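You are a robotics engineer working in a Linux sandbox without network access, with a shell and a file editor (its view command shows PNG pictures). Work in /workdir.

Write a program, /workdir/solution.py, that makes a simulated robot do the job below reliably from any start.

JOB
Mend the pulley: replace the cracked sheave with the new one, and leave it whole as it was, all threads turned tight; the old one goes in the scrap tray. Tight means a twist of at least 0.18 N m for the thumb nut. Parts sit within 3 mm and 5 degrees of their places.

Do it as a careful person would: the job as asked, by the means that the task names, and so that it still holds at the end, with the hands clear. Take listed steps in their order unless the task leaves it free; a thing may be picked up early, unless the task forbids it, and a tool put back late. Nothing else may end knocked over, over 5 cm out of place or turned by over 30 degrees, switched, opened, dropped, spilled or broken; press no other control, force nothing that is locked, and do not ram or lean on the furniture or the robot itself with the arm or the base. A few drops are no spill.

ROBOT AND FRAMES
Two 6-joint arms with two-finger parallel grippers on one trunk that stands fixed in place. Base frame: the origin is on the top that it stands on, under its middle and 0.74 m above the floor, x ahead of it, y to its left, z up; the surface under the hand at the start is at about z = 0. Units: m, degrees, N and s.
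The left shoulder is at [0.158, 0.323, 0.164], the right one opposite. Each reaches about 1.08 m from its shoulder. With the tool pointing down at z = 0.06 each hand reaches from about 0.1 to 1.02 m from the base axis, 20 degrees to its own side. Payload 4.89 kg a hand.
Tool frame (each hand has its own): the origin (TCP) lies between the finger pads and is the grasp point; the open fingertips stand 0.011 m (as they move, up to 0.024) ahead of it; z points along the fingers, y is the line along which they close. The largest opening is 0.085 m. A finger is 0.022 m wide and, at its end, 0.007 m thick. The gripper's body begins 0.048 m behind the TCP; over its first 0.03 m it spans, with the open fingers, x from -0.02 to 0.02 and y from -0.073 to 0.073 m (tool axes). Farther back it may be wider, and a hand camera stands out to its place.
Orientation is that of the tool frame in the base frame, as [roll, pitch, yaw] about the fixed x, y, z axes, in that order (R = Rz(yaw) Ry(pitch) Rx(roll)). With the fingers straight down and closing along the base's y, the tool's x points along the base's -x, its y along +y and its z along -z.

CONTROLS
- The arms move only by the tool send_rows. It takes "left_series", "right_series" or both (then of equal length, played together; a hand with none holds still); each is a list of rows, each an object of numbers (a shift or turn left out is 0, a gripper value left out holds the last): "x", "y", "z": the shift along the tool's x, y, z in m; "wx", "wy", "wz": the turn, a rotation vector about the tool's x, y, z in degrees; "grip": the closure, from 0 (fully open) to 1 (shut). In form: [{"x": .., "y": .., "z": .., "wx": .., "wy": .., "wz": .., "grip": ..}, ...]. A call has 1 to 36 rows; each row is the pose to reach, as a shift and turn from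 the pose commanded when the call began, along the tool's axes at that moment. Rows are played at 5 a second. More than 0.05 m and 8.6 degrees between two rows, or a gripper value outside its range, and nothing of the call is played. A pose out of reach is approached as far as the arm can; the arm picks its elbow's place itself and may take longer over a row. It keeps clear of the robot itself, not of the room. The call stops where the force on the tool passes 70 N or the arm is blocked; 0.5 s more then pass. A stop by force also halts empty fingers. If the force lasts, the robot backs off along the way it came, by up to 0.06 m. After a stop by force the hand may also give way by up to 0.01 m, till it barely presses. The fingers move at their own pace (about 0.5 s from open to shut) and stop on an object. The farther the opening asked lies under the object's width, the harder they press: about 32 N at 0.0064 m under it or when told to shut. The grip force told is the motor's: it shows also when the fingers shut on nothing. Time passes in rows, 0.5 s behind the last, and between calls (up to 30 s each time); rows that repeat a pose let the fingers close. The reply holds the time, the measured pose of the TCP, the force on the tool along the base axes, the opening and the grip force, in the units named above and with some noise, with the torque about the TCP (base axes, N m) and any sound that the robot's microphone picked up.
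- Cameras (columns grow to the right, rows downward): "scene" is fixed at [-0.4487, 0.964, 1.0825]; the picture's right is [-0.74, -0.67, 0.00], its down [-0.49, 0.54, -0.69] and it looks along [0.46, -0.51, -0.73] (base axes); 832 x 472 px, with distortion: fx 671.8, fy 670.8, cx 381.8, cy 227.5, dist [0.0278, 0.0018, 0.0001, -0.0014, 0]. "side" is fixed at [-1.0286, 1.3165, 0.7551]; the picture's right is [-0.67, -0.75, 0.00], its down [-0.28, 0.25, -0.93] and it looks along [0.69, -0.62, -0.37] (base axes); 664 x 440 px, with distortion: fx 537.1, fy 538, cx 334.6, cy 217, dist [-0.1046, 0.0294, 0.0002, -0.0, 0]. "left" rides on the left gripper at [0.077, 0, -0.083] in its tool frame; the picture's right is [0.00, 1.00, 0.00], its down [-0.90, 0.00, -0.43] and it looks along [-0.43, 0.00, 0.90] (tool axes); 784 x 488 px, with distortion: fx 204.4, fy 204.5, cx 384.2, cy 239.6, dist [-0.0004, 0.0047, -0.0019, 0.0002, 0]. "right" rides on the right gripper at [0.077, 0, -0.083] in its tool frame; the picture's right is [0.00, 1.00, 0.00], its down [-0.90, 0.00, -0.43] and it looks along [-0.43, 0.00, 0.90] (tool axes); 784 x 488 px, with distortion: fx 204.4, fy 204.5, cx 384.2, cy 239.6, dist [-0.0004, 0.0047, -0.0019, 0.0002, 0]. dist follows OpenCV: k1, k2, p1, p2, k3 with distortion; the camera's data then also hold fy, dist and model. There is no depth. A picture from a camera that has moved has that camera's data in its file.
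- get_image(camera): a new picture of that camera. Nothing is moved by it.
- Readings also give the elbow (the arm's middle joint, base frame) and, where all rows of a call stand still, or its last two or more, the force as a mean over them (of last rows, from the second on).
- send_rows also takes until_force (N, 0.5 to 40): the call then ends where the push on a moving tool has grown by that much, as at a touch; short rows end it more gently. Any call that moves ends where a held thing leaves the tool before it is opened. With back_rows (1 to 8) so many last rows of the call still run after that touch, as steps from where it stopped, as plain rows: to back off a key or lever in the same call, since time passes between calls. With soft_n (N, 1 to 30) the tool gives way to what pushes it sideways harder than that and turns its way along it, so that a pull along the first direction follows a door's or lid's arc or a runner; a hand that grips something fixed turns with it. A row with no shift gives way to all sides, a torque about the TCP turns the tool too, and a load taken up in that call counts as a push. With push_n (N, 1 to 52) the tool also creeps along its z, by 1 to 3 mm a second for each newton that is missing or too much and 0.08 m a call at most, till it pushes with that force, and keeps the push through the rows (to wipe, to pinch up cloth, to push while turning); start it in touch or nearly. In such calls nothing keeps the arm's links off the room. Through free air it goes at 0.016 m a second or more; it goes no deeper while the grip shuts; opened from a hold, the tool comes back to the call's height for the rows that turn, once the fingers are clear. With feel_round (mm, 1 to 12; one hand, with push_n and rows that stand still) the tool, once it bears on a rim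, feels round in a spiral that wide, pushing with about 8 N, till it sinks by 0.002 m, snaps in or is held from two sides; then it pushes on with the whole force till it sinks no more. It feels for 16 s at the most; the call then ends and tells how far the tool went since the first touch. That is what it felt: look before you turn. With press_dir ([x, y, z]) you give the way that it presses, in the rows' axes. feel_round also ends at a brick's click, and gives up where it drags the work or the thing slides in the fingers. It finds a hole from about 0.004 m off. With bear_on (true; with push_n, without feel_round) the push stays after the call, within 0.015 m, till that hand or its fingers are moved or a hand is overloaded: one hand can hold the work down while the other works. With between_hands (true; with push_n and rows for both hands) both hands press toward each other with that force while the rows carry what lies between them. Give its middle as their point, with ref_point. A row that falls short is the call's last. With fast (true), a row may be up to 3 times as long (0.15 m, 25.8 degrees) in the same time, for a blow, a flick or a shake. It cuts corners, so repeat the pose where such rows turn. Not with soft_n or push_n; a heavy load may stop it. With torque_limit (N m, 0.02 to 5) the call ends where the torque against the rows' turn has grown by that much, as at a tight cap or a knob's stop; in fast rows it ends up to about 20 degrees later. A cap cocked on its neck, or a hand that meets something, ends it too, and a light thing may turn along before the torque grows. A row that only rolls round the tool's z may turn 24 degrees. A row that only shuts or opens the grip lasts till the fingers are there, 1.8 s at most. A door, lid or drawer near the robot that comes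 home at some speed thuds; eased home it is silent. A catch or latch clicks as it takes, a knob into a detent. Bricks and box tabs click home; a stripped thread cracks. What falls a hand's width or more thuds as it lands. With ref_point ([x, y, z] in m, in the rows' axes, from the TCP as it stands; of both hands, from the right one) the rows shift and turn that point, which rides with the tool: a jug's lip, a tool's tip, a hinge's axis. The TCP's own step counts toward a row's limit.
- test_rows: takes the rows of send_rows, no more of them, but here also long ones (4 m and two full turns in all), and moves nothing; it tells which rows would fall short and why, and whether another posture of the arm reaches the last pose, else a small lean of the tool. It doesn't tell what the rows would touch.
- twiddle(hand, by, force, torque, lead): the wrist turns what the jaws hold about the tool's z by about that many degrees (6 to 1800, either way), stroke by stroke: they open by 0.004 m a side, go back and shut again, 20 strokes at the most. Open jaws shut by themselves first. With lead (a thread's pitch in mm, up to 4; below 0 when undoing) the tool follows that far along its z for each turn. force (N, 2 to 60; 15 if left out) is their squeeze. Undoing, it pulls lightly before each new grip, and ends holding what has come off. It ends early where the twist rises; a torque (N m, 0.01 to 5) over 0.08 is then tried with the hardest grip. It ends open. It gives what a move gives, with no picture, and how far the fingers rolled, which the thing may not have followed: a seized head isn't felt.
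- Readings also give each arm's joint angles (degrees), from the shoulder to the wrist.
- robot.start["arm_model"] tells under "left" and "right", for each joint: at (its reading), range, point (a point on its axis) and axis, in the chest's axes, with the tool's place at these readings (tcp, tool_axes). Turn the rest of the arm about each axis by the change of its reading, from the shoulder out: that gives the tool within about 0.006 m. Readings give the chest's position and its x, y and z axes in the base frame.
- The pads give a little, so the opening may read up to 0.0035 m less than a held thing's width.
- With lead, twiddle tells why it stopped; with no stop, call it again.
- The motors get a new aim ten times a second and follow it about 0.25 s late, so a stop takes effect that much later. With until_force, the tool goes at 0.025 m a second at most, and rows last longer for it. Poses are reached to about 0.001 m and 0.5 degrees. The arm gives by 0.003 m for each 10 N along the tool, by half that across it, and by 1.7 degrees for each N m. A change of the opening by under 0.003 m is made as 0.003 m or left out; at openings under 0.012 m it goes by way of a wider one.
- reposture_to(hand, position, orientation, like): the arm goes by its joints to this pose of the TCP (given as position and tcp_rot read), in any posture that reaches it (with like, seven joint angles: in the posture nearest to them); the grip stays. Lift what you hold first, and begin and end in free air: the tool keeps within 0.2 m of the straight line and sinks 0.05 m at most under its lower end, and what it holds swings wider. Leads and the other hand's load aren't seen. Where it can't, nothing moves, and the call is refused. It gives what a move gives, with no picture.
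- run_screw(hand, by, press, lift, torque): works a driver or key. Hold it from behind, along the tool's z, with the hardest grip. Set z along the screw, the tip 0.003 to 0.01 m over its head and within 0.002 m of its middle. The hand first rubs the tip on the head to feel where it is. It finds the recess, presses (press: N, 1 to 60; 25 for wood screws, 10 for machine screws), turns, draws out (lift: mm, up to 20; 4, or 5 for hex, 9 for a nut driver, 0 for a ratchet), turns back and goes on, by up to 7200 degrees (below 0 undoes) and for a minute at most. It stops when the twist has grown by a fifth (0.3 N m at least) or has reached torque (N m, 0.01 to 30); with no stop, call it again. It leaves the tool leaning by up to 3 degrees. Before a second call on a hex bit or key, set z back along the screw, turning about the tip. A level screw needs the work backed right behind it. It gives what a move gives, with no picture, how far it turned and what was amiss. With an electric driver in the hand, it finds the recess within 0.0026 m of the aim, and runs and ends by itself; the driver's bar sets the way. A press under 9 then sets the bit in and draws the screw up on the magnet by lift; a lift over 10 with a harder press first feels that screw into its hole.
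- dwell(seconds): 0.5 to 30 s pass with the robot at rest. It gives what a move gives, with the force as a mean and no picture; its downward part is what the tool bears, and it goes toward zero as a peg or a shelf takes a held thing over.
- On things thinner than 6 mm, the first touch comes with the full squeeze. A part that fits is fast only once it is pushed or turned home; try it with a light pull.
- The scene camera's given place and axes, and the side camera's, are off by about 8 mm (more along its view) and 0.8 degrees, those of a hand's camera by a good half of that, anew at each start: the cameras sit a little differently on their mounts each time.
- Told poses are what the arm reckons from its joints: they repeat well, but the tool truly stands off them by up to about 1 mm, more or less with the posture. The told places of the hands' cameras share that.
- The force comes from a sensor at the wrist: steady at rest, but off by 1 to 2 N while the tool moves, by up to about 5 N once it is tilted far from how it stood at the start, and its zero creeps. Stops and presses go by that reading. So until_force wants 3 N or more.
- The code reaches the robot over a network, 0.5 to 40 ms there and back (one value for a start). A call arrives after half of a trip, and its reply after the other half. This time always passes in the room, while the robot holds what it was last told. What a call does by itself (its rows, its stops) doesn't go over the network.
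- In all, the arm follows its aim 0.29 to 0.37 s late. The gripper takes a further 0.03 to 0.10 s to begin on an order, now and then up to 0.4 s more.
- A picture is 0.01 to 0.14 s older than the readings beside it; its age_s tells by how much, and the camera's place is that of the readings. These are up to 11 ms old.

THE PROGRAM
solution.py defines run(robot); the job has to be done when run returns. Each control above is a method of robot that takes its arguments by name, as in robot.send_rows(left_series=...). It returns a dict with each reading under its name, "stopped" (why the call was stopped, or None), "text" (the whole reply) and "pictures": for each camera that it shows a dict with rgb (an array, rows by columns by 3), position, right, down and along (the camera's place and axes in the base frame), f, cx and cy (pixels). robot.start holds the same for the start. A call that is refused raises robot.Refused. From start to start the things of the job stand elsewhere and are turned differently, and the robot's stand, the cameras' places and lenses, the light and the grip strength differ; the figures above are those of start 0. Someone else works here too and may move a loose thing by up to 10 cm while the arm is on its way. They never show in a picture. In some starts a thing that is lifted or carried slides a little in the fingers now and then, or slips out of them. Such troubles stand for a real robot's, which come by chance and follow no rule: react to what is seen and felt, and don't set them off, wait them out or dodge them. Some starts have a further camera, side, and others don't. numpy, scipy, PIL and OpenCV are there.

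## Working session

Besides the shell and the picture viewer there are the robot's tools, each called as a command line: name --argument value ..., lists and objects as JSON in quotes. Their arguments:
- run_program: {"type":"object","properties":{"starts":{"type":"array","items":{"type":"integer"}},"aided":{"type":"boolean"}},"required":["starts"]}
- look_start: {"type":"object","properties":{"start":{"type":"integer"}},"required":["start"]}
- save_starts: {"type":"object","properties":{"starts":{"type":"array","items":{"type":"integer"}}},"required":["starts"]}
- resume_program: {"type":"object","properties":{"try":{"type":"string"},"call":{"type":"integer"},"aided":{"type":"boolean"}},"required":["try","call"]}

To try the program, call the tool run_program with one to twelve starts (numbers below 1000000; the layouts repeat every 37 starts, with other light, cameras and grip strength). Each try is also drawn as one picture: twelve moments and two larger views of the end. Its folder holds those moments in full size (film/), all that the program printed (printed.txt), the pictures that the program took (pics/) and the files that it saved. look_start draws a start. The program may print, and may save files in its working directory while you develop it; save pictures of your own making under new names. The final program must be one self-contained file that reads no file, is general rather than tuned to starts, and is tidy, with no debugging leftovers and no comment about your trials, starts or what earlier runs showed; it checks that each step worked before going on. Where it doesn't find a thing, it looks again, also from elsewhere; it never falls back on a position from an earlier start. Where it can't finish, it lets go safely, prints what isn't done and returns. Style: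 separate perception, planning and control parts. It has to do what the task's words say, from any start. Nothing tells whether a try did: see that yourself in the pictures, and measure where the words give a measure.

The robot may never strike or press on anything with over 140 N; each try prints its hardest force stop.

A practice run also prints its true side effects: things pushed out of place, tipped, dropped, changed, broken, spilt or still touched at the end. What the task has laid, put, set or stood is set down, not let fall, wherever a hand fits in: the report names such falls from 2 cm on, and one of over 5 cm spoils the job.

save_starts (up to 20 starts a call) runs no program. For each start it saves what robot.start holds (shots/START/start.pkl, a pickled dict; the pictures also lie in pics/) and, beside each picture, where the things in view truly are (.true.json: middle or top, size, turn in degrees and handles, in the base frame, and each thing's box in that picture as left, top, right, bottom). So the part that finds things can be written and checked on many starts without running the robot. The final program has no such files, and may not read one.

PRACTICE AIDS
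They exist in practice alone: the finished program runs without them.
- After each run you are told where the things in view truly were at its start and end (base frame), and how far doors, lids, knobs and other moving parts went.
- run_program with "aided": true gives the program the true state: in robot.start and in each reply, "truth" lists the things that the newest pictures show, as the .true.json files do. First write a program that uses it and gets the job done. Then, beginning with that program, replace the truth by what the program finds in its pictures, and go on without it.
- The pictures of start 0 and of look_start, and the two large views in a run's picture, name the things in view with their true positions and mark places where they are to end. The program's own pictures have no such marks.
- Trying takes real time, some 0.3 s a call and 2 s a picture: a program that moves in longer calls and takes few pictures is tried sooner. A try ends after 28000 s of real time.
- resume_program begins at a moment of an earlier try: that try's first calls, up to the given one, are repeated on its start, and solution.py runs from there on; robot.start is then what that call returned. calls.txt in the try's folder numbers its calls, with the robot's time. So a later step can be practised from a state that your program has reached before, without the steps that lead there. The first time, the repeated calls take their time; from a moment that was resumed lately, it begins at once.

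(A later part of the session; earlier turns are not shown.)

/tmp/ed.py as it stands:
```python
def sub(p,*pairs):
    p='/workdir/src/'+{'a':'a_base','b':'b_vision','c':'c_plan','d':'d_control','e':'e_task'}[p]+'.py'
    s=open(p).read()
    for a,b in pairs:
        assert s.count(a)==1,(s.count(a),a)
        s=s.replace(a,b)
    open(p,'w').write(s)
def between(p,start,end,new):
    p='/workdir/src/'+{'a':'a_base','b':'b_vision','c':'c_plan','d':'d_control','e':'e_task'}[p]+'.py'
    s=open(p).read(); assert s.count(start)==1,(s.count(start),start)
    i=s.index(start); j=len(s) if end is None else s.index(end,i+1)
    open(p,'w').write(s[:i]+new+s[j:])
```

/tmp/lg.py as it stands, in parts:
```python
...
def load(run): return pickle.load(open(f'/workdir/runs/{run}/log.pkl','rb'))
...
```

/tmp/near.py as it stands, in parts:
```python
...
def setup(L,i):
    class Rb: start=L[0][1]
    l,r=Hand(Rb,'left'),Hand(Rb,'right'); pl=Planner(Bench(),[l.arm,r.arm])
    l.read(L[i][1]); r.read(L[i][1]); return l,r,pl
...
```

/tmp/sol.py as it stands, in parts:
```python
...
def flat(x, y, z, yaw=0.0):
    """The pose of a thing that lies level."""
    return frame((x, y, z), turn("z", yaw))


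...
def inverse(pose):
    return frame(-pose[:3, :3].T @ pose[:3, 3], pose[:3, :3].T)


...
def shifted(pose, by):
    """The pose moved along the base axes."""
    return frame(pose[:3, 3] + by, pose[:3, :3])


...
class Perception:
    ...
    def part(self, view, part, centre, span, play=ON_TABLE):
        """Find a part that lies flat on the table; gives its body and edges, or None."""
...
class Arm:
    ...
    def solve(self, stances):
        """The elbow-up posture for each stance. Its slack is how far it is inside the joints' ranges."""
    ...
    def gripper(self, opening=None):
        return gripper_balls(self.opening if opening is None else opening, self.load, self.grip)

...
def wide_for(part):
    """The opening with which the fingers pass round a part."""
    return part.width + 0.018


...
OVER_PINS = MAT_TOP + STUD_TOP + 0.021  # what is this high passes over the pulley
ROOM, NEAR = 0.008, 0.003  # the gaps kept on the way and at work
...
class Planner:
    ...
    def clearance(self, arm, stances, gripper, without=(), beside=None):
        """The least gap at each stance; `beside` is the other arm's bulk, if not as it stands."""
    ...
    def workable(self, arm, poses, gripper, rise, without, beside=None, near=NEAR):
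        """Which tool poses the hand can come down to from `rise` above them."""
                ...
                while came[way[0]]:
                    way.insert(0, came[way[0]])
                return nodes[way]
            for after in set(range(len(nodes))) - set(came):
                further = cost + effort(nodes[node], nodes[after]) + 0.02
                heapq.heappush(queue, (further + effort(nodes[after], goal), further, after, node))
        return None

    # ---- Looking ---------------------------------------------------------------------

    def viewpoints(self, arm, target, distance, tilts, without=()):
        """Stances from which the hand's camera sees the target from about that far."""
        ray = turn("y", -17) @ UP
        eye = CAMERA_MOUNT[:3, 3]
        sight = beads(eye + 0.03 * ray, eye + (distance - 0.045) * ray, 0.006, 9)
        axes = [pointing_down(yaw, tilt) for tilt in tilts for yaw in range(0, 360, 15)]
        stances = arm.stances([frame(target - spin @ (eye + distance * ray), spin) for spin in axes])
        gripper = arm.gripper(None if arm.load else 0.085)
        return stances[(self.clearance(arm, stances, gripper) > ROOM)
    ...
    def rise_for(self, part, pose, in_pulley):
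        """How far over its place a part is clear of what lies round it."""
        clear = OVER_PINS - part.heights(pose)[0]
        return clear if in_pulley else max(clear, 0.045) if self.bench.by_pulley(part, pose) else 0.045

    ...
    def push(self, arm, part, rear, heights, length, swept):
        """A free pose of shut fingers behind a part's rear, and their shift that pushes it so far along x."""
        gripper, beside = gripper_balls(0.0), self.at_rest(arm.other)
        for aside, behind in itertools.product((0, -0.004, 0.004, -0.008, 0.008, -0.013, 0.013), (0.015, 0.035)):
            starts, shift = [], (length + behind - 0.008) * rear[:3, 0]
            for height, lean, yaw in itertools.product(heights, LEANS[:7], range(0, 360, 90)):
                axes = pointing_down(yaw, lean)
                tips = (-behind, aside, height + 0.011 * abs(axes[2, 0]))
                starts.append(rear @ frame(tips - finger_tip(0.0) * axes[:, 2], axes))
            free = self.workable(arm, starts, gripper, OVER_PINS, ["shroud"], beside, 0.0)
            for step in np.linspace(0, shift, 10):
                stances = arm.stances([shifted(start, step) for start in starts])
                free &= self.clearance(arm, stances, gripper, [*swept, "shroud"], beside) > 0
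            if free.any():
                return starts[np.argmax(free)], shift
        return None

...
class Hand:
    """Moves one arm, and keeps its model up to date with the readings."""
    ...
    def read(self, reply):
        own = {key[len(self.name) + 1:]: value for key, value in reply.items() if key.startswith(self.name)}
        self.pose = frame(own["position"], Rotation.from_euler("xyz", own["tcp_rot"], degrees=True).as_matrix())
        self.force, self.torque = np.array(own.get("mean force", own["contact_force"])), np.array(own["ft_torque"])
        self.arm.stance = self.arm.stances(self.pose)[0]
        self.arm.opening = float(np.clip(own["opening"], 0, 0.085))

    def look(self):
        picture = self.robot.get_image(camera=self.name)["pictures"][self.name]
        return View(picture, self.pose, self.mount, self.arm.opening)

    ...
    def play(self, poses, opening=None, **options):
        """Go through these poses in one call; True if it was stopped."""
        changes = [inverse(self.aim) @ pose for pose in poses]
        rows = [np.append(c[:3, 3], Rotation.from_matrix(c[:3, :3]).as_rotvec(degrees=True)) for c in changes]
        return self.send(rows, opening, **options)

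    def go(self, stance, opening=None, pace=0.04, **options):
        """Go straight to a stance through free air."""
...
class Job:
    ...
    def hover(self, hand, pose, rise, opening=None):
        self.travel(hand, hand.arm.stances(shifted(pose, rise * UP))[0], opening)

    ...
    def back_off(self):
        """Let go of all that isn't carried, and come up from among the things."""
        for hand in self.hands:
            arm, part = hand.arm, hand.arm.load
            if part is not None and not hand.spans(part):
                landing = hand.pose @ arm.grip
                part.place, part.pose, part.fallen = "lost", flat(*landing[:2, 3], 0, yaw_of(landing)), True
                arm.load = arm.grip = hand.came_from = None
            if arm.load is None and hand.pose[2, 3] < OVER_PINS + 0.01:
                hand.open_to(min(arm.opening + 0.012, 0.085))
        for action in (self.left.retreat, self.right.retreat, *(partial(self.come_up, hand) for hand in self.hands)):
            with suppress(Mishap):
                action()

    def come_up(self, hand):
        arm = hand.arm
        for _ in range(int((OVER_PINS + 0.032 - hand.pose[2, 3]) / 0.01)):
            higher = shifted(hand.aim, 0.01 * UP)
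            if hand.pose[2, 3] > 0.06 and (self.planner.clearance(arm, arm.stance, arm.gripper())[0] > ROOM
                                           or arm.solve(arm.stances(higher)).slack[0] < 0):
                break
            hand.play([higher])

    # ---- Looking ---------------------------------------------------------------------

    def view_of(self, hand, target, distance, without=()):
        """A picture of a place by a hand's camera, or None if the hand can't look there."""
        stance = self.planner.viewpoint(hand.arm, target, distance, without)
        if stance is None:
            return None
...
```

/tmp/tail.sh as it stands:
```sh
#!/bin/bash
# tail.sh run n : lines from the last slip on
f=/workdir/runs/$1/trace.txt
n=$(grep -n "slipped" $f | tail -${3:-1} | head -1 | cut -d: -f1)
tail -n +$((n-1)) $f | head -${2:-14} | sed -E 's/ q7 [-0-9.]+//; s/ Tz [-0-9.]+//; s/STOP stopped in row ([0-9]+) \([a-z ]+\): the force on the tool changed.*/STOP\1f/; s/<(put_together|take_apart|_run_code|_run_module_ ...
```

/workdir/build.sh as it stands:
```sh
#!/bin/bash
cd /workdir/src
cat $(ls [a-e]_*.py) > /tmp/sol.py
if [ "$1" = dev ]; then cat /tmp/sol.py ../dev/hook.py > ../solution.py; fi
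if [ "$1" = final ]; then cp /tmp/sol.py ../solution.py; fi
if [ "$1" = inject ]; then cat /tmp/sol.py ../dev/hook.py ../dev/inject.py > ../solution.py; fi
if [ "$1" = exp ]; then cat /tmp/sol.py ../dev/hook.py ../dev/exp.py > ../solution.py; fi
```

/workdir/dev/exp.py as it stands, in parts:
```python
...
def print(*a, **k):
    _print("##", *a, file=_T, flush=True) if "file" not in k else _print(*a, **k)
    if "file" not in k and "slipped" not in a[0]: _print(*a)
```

```bash
cd /workdir; sed -n 263,430p src/e_task.py; cat /tmp/j37.py; cat /tmp/near.py
```

```text
    # ---- Taking and putting ----------------------------------------------------------

    def within_easy_reach(self, part):
        planner = self.planner
        grip = planner.grip(self.right.arm, part, part.pose, False, True, planner.at_rest(self.left.arm))
        return grip is not None and not part.askew and not self.bench.in_tray(part.pose[:2, 3])

    def hand_for(self, part, pose):
        """The hand that can take a loose part there: the right one if it can."""
        for hand in (self.right, self.left):
            if self.planner.grip(hand.arm, part, pose, False, False, self.planner.at_rest(hand.arm.other)) is not None:
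                return hand
        return None

    def bring(self, part, place):
        """Take a part to the "pulley", to the "tray", or to lie "loose" within easy reach."""
        for _ in range(7):
            if self.retry(self.advance, part, place, tries=6):
                return
        raise Trouble(f"the {part.name} doesn't get to its place")

    def advance(self, part, place):
        """Move a part one stage toward its place; True if it is there."""
        def arrived():
            return part.place == place and (self.within_easy_reach(part) if place == "loose" else not part.fallen)

        if part.place == "lost":
            self.find_part(part)
        if place == "tray" and part.place == "loose" and self.bench.in_tray(part.pose[:2, 3]) and not self.hand_for(part, part.pose):
            part.place, part.fallen = "tray", False
        if arrived():
            return True
        if part.place != "hand":
            self.take(part)
        hand = self.left if self.left.arm.load else self.right
        plain = hand.arm.grip[2, 2] < -0.99 and abs(hand.arm.grip[0, 3]) < 0.012 and not part.askew
        if place == "loose" or hand is self.left or not plain:
            self.park(hand)
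        elif place == "tray":
            self.scrap()
        else:
            self.fit_in()
        return arrived()

    def reach_for(self, part):
        """Bring a hand over a part and see from there where it is; gives the hand and its grip."""
        confirmed = False
        for _ in range(5):
            in_pulley, before = part.place == "pulley", part.pose
            hand = self.right if in_pulley else self.hand_for(part, before)
            if hand is None:
                self.shove(part)
                continue
            if not self.use(hand).calibrated:
                self.calibrate(hand, part)
            plain = not in_pulley and hand is self.right and self.within_easy_reach(part)
            grip = self.planner.grip(hand.arm, part, before, in_pulley, plain)
            if grip is None:
                if not in_pulley or not self.make_room():
                    raise Trouble(f"the {part.name} is out of reach")
                continue
            self.hover(hand, before @ inverse(grip), self.planner.rise_for(part, before, in_pulley), wide_for(part))
            view = hand.look()
            seen = self.see_pulley(view) if in_pulley else self.see_loose(hand, view, part, before[:2, 3])
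            if not seen and not confirmed:
                self.find_pulley() if in_pulley else self.find_part(part)
                confirmed = apart(before, part.pose) < 0.004
            elif (apart(before, part.pose) < 0.012 and abs(part.pose[2, 3] - before[2, 3]) < 0.008
                  and angle_between(before, part.pose) < (6 if part.askew else 12)):
                return hand, grip
        raise Mishap(f"the {part.name} isn't where it was seen")

    def shove(self, part):
        """Push a part out of a place where the fingers don't get round it, and find it again."""
        for means, hand in itertools.product((self.planner.topple, self.planner.shove), (self.right, self.left)):
            if (plan := means(hand.arm, part)) is not None:
                break
        else:
            raise Trouble(f"the {part.name} is out of reach")
        start, shift = plan
        self.hover(self.use(hand), start, OVER_PINS, 0.0)
        self.come_down(hand, part, start)
        hand.play([shifted(start, step) for step in np.linspace(0, shift, 30)], until_force=8.0)
        moved = hand.pose[:3, 3] - start[:3, 3]
        part.place, part.pose, part.fallen = "lost", shifted(part.pose, moved), True
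        hand.slide(shifted(hand.aim, -0.01 * shift / np.linalg.norm(shift)))
        hand.rise(OVER_PINS)
        self.find_part(part)

    def come_down(self, hand, part, pose):
        """Lower the fingers round or beside a part, to this tool pose."""
        hand.slide(at_height(pose, hand.aim[2, 3]))
        if hand.lower(ladder((hand.pose[2, 3] - pose[2, 3], 0.004)), 5.0) and hand.pose[2, 3] > pose[2, 3] + 0.002:
            if part.place == "loose":
                part.bumps.append(pose)
            raise InTheWay(f"the fingers met something on their way to the {part.name}", hand, pose)

    def grasp(self, hand, part):
        if not hand.shut_on(part):
            if part.raised == THREAD and hand.arm.opening < part.width:
                part.place, part.fallen = "lost", True
            raise Mishap(f"the fingers didn't shut on the {part.name}")

    def take(self, part):
        hand, grip = self.reach_for(part)
        in_pulley = part.place == "pulley"
        self.come_down(hand, part, part.pose @ inverse(grip))
        if in_pulley and part.shape == "nut":
            self.unscrew(part)
            grip = grip_on(part, 0)
        else:
            self.grasp(hand, part)
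        hand.arm.load, hand.arm.grip = part, grip
        part.place, part.raised, part.bumps = "hand", 0.0, []
        hand.rise(self.planner.rise_for(part, hand.pose @ grip, in_pulley), 0.008)

    def let_go(self, hand, opening, steady):
        """Open the fingers round a part that stands on something, and come up.

        If it doesn't stand steadily, it has to be sought afresh.
        """
        part, landed = hand.arm.load, hand.pose @ hand.arm.grip
        tips_over = part.is_plate and tilt_of(landed) > 45
        part.place = "loose" if steady and not tips_over else "lost"
        part.pose, part.bumps = part.settled(landed, self.bench.ground(landed[:2, 3])), []
        part.fallen, part.askew = part.askew or not steady, tilt_of(part.pose) > 45
        hand.open_to(opening)
        if tips_over:
            hand.slide(hand.aim @ frame(-0.04 * UP), 0.005)
        hand.rise(0.05)

    def set_down(self, hand, pose, opening):
        """Lower the held part from over this pose till it stands, and let go.

        If it meets the ground amiss time and again, it isn't held as was thought.
        """
        part, grip = hand.arm.load, hand.arm.grip
        height = (hand.pose @ grip)[2, 3] - pose[2, 3]
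        touched = hand.lower(ladder((height - 0.006, 0.004), (0.01, 0.0013)), 4.0)
        if not touched or (hand.pose @ grip)[2, 3] > pose[2, 3] + 0.008:
            part.bumps.append(hand.pose)
            if len(part.bumps) > 2:
                self.let_go(hand, opening, False)
            raise InTheWay(f"the {part.name} didn't come to stand where it should", hand, pose)
        self.let_go(hand, opening, True)

    def park(self, hand):
        part, pose = hand.arm.load, self.planner.parking(hand.arm)
        if pose is None:
            raise Trouble(f"there is no room for the {part.name}")
        self.hover(hand, pose @ inverse(hand.arm.grip), 0.045)
        self.set_down(hand, pose, wide_for(part))

    def scrap(self):
        hand = self.right
        part, opening = hand.arm.load, hand.arm.load.width + 0.008
        self.find_tray()
        pose = self.planner.tray_place(hand.arm, opening)
        if pose is None:
            raise Trouble("the scrap tray is out of reach")
        self.hover(hand, pose @ inverse(hand.arm.grip), 0.045)
        self.set_down(hand, pose, opening)
        self.find_tray()
        if not self.bench.in_tray(part.pose[:2, 3]):
            raise Mishap("the scrap tray isn't where it was seen")
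        part.place = "tray"

    def seat_for(self, part):
from near import *
L=load('031_start37')
for i in (66,68,70,72,74,76,77,79,82,83,84,85,87,93,103,111):
    r=L[i][1]
    if 'left_position' not in r: continue
    l,rr,pl=setup(L,i); a=l.arm; po=a.solve(a.stance); hand=a.placed(po,a.gripper())
    g=[gap_to_balls(np.hstack([po.wrist[:,4:],hand]),po.trunk+a.KEPT_OFF),gap_to_balls(hand,po.forearm),gap_to_balls(a.placed(po,pl.open_hand),pl.feet)]
    k=[k for k in r if 'out of reach' in k]
    print(i,r['left_position'],r['left_tcp_rot'],r['left_joint angles'],'slack %.1f'%po.slack[0],np.round(np.ravel(g)*1e3),(k[0]+str(r[k[0]]))[62:190] if k else '')
from lg import *
def setup(L,i):
    class Rb: start=L[0][1]
    l,r=Hand(Rb,'left'),Hand(Rb,'right'); pl=Planner(Bench(),[l.arm,r.arm])
    l.read(L[i][1]); r.read(L[i][1]); return l,r,pl
def pair(A,B):
    d=np.linalg.norm(A[:,None,:3]-B[None,:,:3],axis=2)-A[:,None,3]-B[None,:,3]; i,j=np.unravel_index(d.argmin(),d.shape); return round(float(d[i,j]),3),int(i),int(j)
def groups(a):
    p=a.solve(a.stance); return dict(trunk=p.trunk[0],fore=p.forearm[0],wrist=p.wrist[0],hand=a.placed(p,a.gripper())[0])
if __name__=='__main__':
  for run,i in (('017_start3',323),('017_start36',330)):
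    L=load(run); l,r,pl=setup(L,i); A,B=groups(l.arm),groups(r.arm)
    print(L[i][1]['left_joint angles'],L[i][1]['right_joint angles'],L[i][1]['left_elbow'],L[i][1]['right_elbow'],A['trunk'][19],B['trunk'][19])
    print(sorted((pair(A[a],B[b]),a,b) for a in A for b in B)[:3])
```

```bash
cd /workdir; cat src/d_control.py
```

```text
# ======================================================================================
# Control
# ======================================================================================

class Mishap(Trouble):
    """Something went wrong that another look and another try may put right."""


class NoWay(Mishap):
    """No free way was found; nothing has moved."""


class InTheWay(Mishap):
    """A hand has met something near a pose that wasn't known to be there."""

    def __init__(self, text, hand, pose):
        super().__init__(text)
        self.hand, self.pose = hand, pose


def ladder(*stretches):
    """Depths that go down by stretches, each given as its length and its longest step."""
    depths = [0.0]
    for length, step in stretches:
        if length > 0:
            depths += list(depths[-1] + np.linspace(0, length, int(np.ceil(length / step)) + 1)[1:])
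    return depths[1:]


class Hand:
    """Moves one arm, and keeps its model up to date with the readings."""

    def __init__(self, robot, name):
        self.robot, self.name, self.arm = robot, name, Arm(name, robot.start)
        self.mount = Body("camera", CAMERA_MOUNT, (0.004, 0.004, 0.004, 0.5, 0.5, 0.5))
        self.calibrated = False
        self.read(robot.start)
        self.aim, self.came_from = self.pose, None

    def read(self, reply):
        own = {key[len(self.name) + 1:]: value for key, value in reply.items() if key.startswith(self.name)}
        self.pose = frame(own["position"], Rotation.from_euler("xyz", own["tcp_rot"], degrees=True).as_matrix())
        self.force, self.torque = np.array(own.get("mean force", own["contact_force"])), np.array(own["ft_torque"])
        self.arm.stance = self.arm.stances(self.pose)[0]
        self.arm.opening = float(np.clip(own["opening"], 0, 0.085))

    def look(self):
        picture = self.robot.get_image(camera=self.name)["pictures"][self.name]
        return View(picture, self.pose, self.mount, self.arm.opening)

    def send(self, rows, opening=None, **options):
        """Play rows of shift and turn in degrees; True if the call was stopped."""
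        series = [dict(zip(("x", "y", "z", "wx", "wy", "wz"), map(float, row))) for row in rows]
        if opening is not None:
            series[0]["grip"] = float(np.clip(1 - opening / 0.085, 0, 1))
        try:
            reply = self.robot.send_rows(**{f"{self.name}_series": series}, **options)
        except self.robot.Refused as refusal:
            raise Mishap(f"a move of the {self.name} hand was refused: {refusal}") from refusal
        self.read(reply)
        # The commanded pose isn't told; it is reckoned, and drawn toward the measured one.
        lag = inverse(self.pose) @ self.aim @ twist(np.append(rows[-1][:3], np.radians(rows[-1][3:])))
        short = any("out of reach" in key for key in reply)
        kept = 0.0 if short or reply["stopped"] else 0.65
        self.aim = self.pose @ twist(kept * np.append(lag[:3, 3], Rotation.from_matrix(lag[:3, :3]).as_rotvec()))
        if self.arm.load is not None and not self.spans(self.arm.load):
            raise Mishap(f"the {self.arm.load.name} slipped from the fingers")
        if short:
            self.arm.caution = min(self.arm.caution + 0.007, 0.021)
            raise Mishap(f"the {self.name} hand fell short")
        return bool(reply["stopped"])

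    def play(self, poses, opening=None, **options):
        """Go through these poses in one call; True if it was stopped."""
        changes = [inverse(self.aim) @ pose for pose in poses]
        rows = [np.append(c[:3, 3], Rotation.from_matrix(c[:3, :3]).as_rotvec(degrees=True)) for c in changes]
        return self.send(rows, opening, **options)

    def go(self, stance, opening=None, pace=0.04, **options):
        """Go straight to a stance through free air."""
        self.came_from = self.arm.stances(self.aim)[0]
        poses = self.arm.solve(self.arm.steps(self.came_from, stance, pace, 7.5)).tool
        for batch in np.array_split(poses, len(poses) // 22 + 1):
            if self.play(batch, opening, **options) or np.linalg.norm(self.pose[:3, 3] - batch[-1][:3, 3]) > 0.008:
                raise InTheWay(f"the {self.name} hand was stopped on its way", self, self.pose)
        self.came_from = None

    def retreat(self):
        """Go back some of the way, if the last one wasn't gone to its end."""
        if self.came_from is not None:
            here = self.arm.stance
            self.go(here + min(1.0, 0.06 / (effort(here, self.came_from) + 1e-6)) * (self.came_from - here))

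    def slide(self, pose, pace=0.02, **options):
        self.go(self.arm.stances(pose)[0], None, pace, **options)

    def rise(self, by, pace=0.015):
        if by > 0:
            self.slide(shifted(self.aim, by * UP), pace)

    def lower(self, depths, force):
        """Go down through these depths till something is touched; True if so."""
        return self.play([shifted(self.aim, -depth * UP) for depth in depths], until_force=force)

    def wait(self):
        """Stand still, for a steady reading of the force."""
        self.send(np.zeros((3, 6)))

    def spans(self, part):
        return -0.0045 < self.arm.opening - part.width < 0.003

    def shut_on(self, part):
        """Shut the fingers; True if they stop at the part's width."""
        self.send(np.zeros((1, 6)), 0.0)
        return self.spans(part)

    def open_to(self, opening):
        self.arm.load = self.arm.grip = None
        self.send(np.zeros((1, 6)), opening)

    def roll_to(self, roll, pitch=0.0, step=23.5, **options):
        """Roll the last joint to an angle; gives the clockwise turn made.

        On a thread the hand follows its pitch and bears down, so that the work doesn't turn along.
        """
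        before = self.arm.stance[5]
        degrees = self.arm.side * (roll - before)
        shares = np.linspace(0, 1, int(abs(degrees) / step) + 2)
        rows = np.outer(shares, (0, 0, pitch * degrees / 360, 0, 0, degrees))
        self.send(np.vstack([rows + (0, 0, 0.0018, 0, 0, 0), rows[-1]]) if pitch else rows[1:], **options)
        return self.arm.side * (self.arm.stance[5] - before)

    def is_anchored(self):
        """Whether what the fingers hold resists a light pull upward."""
        self.wait()
        before = self.force[2]
        self.play([shifted(self.aim, 0.002 * UP)] * 4)
        anchored = self.force[2] - before < -1.8
        if anchored:
            self.play([shifted(self.aim, -0.002 * UP)])
        return anchored

    def swing(self, centre, degrees):
        """Turn the tool about the upright through a point."""
        angles = np.linspace(0, degrees, int(abs(degrees) / 6) + 2)[1:]
        if self.play([swung(self.aim, centre, angle) for angle in (*angles, degrees)]):
            raise Mishap(f"the {self.name} hand was stopped in its turn")

    def twist_about(self, centre):
        """The torque on the tool about the upright through a point."""
        return self.torque[2] + np.cross(self.pose[:3, 3] - centre, self.force)[2]
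```

```bash
cd /tmp; python3 j37.py 2>&1 | cut -c1-300; bash /tmp/tail.sh 031_start37 12 | cut -c1-200
```

```text
66 [-0.0415, 0.8305, 0.3387] [180.0, -0.2, -57.5] [-122.4, -12.2, 0.0, 102.0, 89.5, 90.0, 0.1] slack 45.6 [240. 124. 377.] 
68 [-0.0416, 0.8305, 0.3387] [180.0, -0.2, -57.5] [-122.4, -12.2, 0.0, 102.0, 89.6, 90.0, 0.1] slack 45.6 [240. 124. 377.] 
70 [0.333, 0.357, 0.305] [-179.8, 0.1, -23.8] [-15.4, -35.1, 0.0, 119.9, 84.9, 90.2, 140.8] slack 29.2 [176. 121. 251.] 
72 [-0.0752, 0.4246, 0.1311] [-179.9, 25.4, 164.4] [153.6, -40.5, 0.0, 145.9, 86.0, 106.8, 140.8] slack 14.4 [ 8. 91. 34.] 
74 [-0.0757, 0.4251, 0.0385] [-180.0, 25.3, 164.4] [153.6, -28.4, 0.0, 157.5, 109.8, 106.6, 140.9] slack 4.4 [11. 91. 21.] 
76 [-0.0629, 0.4701, 0.0385] [179.7, 24.8, 164.3] [164.1, -30.2, 0.0, 157.3, 105.4, 102.4, 150.9] slack 3.9 [  0. 101.  24.] 
77 [-0.063, 0.4711, 0.0789] [179.8, 24.8, 164.3] [164.4, -36.8, 0.0, 152.3, 93.8, 102.4, 151.2] slack 3.5 [  1. 101.  22.] (row 4: the arm would meet the robot's body; short by 0.012 m and 0.0 degrees)
79 [-0.063, 0.4698, 0.0382] [-179.9, 24.9, 164.6] [164.4, -30.0, 0.0, 157.3, 105.6, 102.6, 151.4] slack 3.6 [  1. 101.  24.] 
82 [-0.0626, 0.4697, 0.0685] [-179.8, 24.7, 164.5] [164.4, -35.7, 0.0, 153.7, 96.5, 102.6, 151.3] slack 3.7 [ -2. 101.  21.] 
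83 [-0.0625, 0.47, 0.0762] [-179.8, 24.8, 164.5] [164.4, -36.8, 0.0, 152.8, 94.5, 102.6, 151.3] slack 3.5 [ -0. 101.  21.] 
84 [-0.0625, 0.47, 0.0762] [-179.9, 24.8, 164.5] [164.4, -36.7, 0.0, 152.8, 94.5, 102.6, 151.3] slack 3.6 [ -1. 101.  21.] (row 1: the arm would meet the robot's body; short by 0.01 m and 0.0 degrees)
85 [-0.0749, 0.497, 0.0798] [178.2, 19.3, 159.7] [169.6, -37.9, 0.0, 152.2, 96.6, 98.1, 150.9] slack -1.7 [  5. 109.  41.] (row 2: joint 1 at its end (1 is at the shoulder); short by 0.03 m and 7.0 degrees)
87 [-0.0699, 0.4863, 0.0787] [178.9, 21.4, 161.4] [167.6, -37.8, 0.0, 152.4, 95.5, 99.8, 150.9] slack 0.4 [  1. 105.  32.] (row 1: the arm would meet the robot's body; short by 0.019 m and 4.0 degrees)
93 [-0.0713, 0.488, 0.0809] [178.3, 21.4, 160.5] [168.0, -37.4, 0.0, 151.9, 95.2, 99.6, 150.5] slack 0.1 [  1. 106.  35.] (row 1: the arm would meet the robot's body; short by 0.008 m and 7.0 degrees)
103 [-0.0763, 0.4974, 0.0851] [177.9, 18.8, 158.7] [169.6, -38.7, 0.0, 151.5, 95.6, 97.9, 149.9] slack -1.6 [  4. 109.  43.] (row 1: joint 1 at its end (1 is at the shoulder); short by 0.017 m and 3.0 degrees)
111 [-0.0713, 0.4948, 0.0876] [178.5, 20.3, 159.6] [169.9, -38.6, 0.0, 151.1, 94.1, 98.8, 151.1] slack -1.8 [  1. 107.  38.] (row 1: the arm would meet the robot's body; short by 0.026 m and 5.0 degrees)
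56 l go<slide<rise<take 6 t109 [-0.0437,0.4923,0.0848] F [0.1,-0.1,0.8] op 0.0647 
## Mishap: the new sheave slipped from the fingers.
57 l open_to<back_off<survey 1 t110 [-0.0437,0.4923,0.0847] F [0.06,-0.09,0.99] op 0.0768 
58 l come_up<back_off<survey 1 t111 [-0.044,0.4925,0.0946] F [-0.1,0.0,0.8] op 0.0768 
59 l go<travel<view_of<inspect 5 t113 [-0.0742,0.5249,0.0694] F [0.0,-0.3,1.1] op 0.0852 
60 PIC left look<view_of<inspect<find_part
 sightings new sheave [(0.583,-0.039,0.476,74.797)]
 part None None
 ANYHOW new sheave False False [-0.029 0.48 0.007] tilt 0 | true [([-0.037,0.477,0.025],118),([0.132,0.142,0.043],0)]
61 l go<travel<rest<use 11 t117 [-0.0414,0.8308,0.3389] F [-0.3,-0.2,-0.1] op 0.0852 
62 r go<travel<look_round<find_part 7 t119 [0.2724,0.0218,0.4183] F [0.3,-0.4,0.3] op 0.0852 
63 r go<travel<look_round<find_part 8 t121 [0.0609,0.2121,0.3408] F [0.3,-0.7,0.1] op 0.0852 
```

```bash
cd /tmp; cat > e30.py <<'EOF'
from ed import *
sub('c',
("""            free = self.workable(arm, starts, gripper, OVER_PINS, ["shroud"], beside, 0.0)
""","""            free = self.workable(arm, starts, gripper, OVER_PINS, ["shroud"], beside, 0.0)
            free &= self.workable(arm, [shifted(start, shift) for start in starts], gripper, OVER_PINS,
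                                  [*swept, "shroud"], beside, 0.0)
"""),
("""    # ---- Looking ---------------------------------------------------------------------

    def viewpoints(""","""    def way_out(self, arm):
        \"\"\"From a tight place a stance nearby, and no lower, toward which the room only grows; or None.\"\"\"
        changes = self.random.uniform((-0.02, -0.02, 0, -0.12, -0.12, -10), (0.02, 0.02, 0.02, 0.12, 0.12, 10), (200, 6))
        gaps = np.array([self.clearance(arm, arm.stance + share * changes, arm.gripper()) for share in np.linspace(0, 1, 5)])
        growth = np.diff(gaps, axis=0).min(0)
        return arm.stance + changes[np.argmax(growth)] if gaps[0, 0] < ROOM and growth.max() > 0 else None

    # ---- Looking ---------------------------------------------------------------------

    def viewpoints("""))
sub('e',
("""        for action in (self.left.retreat, self.right.retreat, *(partial(self.come_up, hand) for hand in self.hands)):
            with suppress(Mishap):
                action()
""","""        for action, hand in itertools.product((Hand.retreat, self.come_up, self.work_free), self.hands):
            with suppress(Mishap):
                action(hand)
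"""),
("""            hand.play([higher])
""","""            hand.play([higher])

    def work_free(self, hand):
        for _ in range(4):
            if (stance := self.planner.way_out(hand.arm)) is None:
                break
            hand.go(stance, pace=0.01)
"""),
("""            self.hover(hand, before @ inverse(grip), self.planner.rise_for(part, before, in_pulley), wide_for(part))
            view = hand.look()
""","""            try:
                self.hover(hand, before @ inverse(grip), self.planner.rise_for(part, before, in_pulley), wide_for(part))
            except NoWay:
                if not in_pulley:
                    part.bumps.append(before @ inverse(grip))
                raise
            view = hand.look()
"""))
EOF
python3 e30.py; cd /workdir; grep -n "partial" src/*.py; ./build.sh; cat > /tmp/j37b.py <<'EOF'
from near import *
L=load('031_start37')
import time
for i in (77,85,93,111):
    l,rr,pl=setup(L,i); a=l.arm
    pl.bench.mat=flat(0.3,0,0,0); pl.bench.leaflet=flat(2,0,0,0); pl.bench.walls=(2,-2)
    for c in (0.007,0.021):
      a.caution=c; l.read(L[i][1])
      for k in range(5):
        t=time.time(); s=pl.way_out(a); t=time.time()-t
        print(i,c,np.round(a.stance,3),np.round(pl.clearance(a,a.stance,a.gripper())*1e3,1),np.round(a.solve(a.stance).joints[0]),'%.2f'%t)
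        if s is None: break
        a.stance=s
EOF
cd /tmp; python3 j37b.py 2>&1 | tail -42
```

```text
src/a_base.py:10:from functools import partial
77 0.007 [ -0.063   0.471   0.079   0.405  -0.11  151.213] [-6.5] [164. -37. 152.  94. 102. 151.] 0.07
77 0.007 [ -0.079   0.451   0.085   0.523  -0.167 157.827] [26.8] [166. -24. 148.  94. 107. 158.] 0.05
77 0.021 [ -0.063   0.471   0.079   0.405  -0.11  151.213] [-20.5] [164. -37. 152.  94. 102. 151.] 0.05
77 0.021 [ -0.083   0.455   0.082   0.52   -0.07  154.015] [8.9] [162. -25. 148.  94. 103. 154.] 0.05
85 0.007 [ -0.075   0.497   0.08    0.321  -0.085 150.978] [-4.9] [170. -38. 152.  97.  98. 151.] 0.05
85 0.007 [ -0.094   0.482   0.096   0.366   0.03  156.108] [5.9] [160. -35. 148.  92.  95. 156.] 0.05
85 0.007 [ -0.111   0.492   0.102   0.409  -0.023 162.935] [39.3] [168. -27. 144.  94.  96. 163.] 0.06
85 0.021 [ -0.075   0.497   0.08    0.321  -0.085 150.978] [-15.9] [170. -38. 152.  97.  98. 151.] 0.06
85 0.021 [ -0.094   0.481   0.091   0.439  -0.006 160.3  ] [5.9] [163. -29. 147.  93.  98. 160.] 0.05
85 0.021 [ -0.114   0.469   0.11    0.375  -0.118 163.637] [29.5] [167. -29. 145.  95. 101. 164.] 0.05
93 0.007 [ -0.071   0.488   0.081   0.354  -0.094 150.391] [-5.7] [168. -37. 152.  95. 100. 150.] 0.05
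93 0.007 [ -0.091   0.487   0.085   0.467   0.002 159.604] [19.9] [165. -26. 147.  94.  97. 160.] 0.05
93 0.021 [ -0.071   0.488   0.081   0.354  -0.094 150.391] [-19.7] [168. -37. 152.  95. 100. 150.] 0.05
93 0.021 [ -0.091   0.472   0.084   0.469  -0.054 153.192] [3.5] [164. -26. 148.  95. 100. 153.] 0.05
93 0.021 [ -0.106   0.465   0.09    0.589  -0.087 158.071] [28.8] [167. -15. 142.  92. 103. 158.] 0.05
111 0.007 [ -0.071   0.495   0.088   0.334  -0.096 151.146] [-5.5] [170. -39. 151.  94.  99. 151.] 0.05
111 0.007 [ -0.09    0.48    0.104   0.379   0.019 156.277] [1.8] [160. -36. 147.  90.  96. 156.] 0.05
111 0.007 [ -0.107   0.49    0.11    0.422  -0.034 163.104] [35.3] [168. -28. 143.  92.  97. 163.] 0.05
111 0.021 [ -0.071   0.495   0.088   0.334  -0.096 151.146] [-19.5] [170. -39. 151.  94.  99. 151.] 0.05
111 0.021 [ -0.091   0.479   0.099   0.453  -0.017 160.469] [1.5] [164. -29. 146.  91.  98. 160.] 0.05
111 0.021 [ -0.11    0.467   0.117   0.388  -0.13  163.806] [26.] [167. -30. 144.  93. 102. 164.] 0.05
```

```bash
cd /workdir; sed -i '/^from functools import partial$/d' src/a_base.py; ./build.sh; python3 /tmp/mock.py 3 9 | tail -5; bash /tmp/allmock.sh 2>&1 | tail -8; cp -r src /tmp/src_e30; cat dev/inject.py
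```

```text
3 ok calls 344 rows 2148 pics 34 cpu 5 | r:new(35) 9, r:fir 8, r:sec 10, r:out 15, r:upp 14, r:mid 20 
9 ok calls 331 rows 2062 pics 33 cpu 5 | r:fir 8, r:sec 8, r:out 14, r:upp 10, r:mid 19 
29 ok 344 2218 34 cpu 6 | r:new(45) 9, r:fir 8, r:sec 10, r:out 17, r:upp 18, r:mid 27 
30 ok 374 2515 38 cpu 18 | l:new(25) 10, r:fir 8, r:sec 10, r:out 34, r:upp 14, r:mid 43 
31 ok 346 2145 34 cpu 5 | r:new(15) 11, r:fir 7, r:sec 8, r:out 16, r:upp 16, r:mid 19 
32 ok 355 2268 38 cpu 7 | l:new(25) 9, r:fir 7, r:sec 10, r:out 14, r:upp 17, r:mid 19 
33 ok 342 2126 34 cpu 5 | r:new(15) 9, r:fir 9, r:sec 10, r:out 17, r:upp 13, r:mid 21 
34 ok 344 2211 34 cpu 6 | r:new(15) 9, r:fir 10, r:sec 10, r:out 17, r:upp 15, r:mid 17 
35 ok 337 2083 33 cpu 5 | r:fir 8, r:sec 8, r:out 14, r:upp 11, r:mid 15 
36 ok 358 2326 38 cpu 8 | l:new(25) 9, r:fir 9, r:sec 10, r:out 19, r:upp 15, r:mid 29 


# ---- dev fault injection: let go of a carried part now and then (not in the final file) ----
import random as _random
_R = _random.Random(int(abs(time.time()) * 1000) % 100000); _DROP = {"rows": None, "job": None, "count": {}}
_take = Job.take
def _take2(self, part):
    n = _DROP["count"].get(part.name, 0)
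    _DROP.update(job=self, rows=_R.randint(4, 13) if _R.random() < _P and n < 3 else None)
    _take(self, part)
Job.take = _take2
_getattr = _Robot.__getattr__
def _getattr2(s, name):
    f = _getattr(s, name)
    if name != "send_rows": return f
    def call(**k):
        h = "left" if "left_series" in k else "right"
        arm = _DROP["job"] and getattr(_DROP["job"], h).arm
        if not arm or arm.load is None or _DROP["rows"] is None: return f(**k)
        if "until_force" in k:
            _DROP["rows"] = None; return f(**k)
        rows = k[h + "_series"]
        if _DROP["rows"] > len(rows):
            _DROP["rows"] -= len(rows); return f(**k)
        rows = rows[:_DROP["rows"]]; rows[-1]["grip"] = 1 - (arm.load.width + 0.012) / 0.085
        k[h + "_series"] = rows; _DROP["rows"] = None
        _DROP["count"][arm.load.name] = _DROP["count"].get(arm.load.name, 0) + 1
        rep = dict(f(**k)); rep["stopped"] = "injected"
        return rep
    return call
_Robot.__getattr__ = _getattr2
_P = 0.45
```

```bash
cd /workdir; cat /tmp/allmock.sh; ./build.sh inject; python3 -m py_compile solution.py && echo built
```

```text
cd /tmp; (timeout 560 python3 mock.py $(seq 0 2 36) > m0.txt 2>&1 &  timeout 560 python3 mock.py $(seq 1 2 35) > m1.txt 2>&1; wait); sort -n m0.txt m1.txt | cut -c1-230 | sed 's/calls //; s/rows //; s/pics //'
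built
```

```bash
cd /tmp; cat m0.txt m1.txt | awk '{print $2}' | sort | uniq -c
```

```text
     37 ok
```

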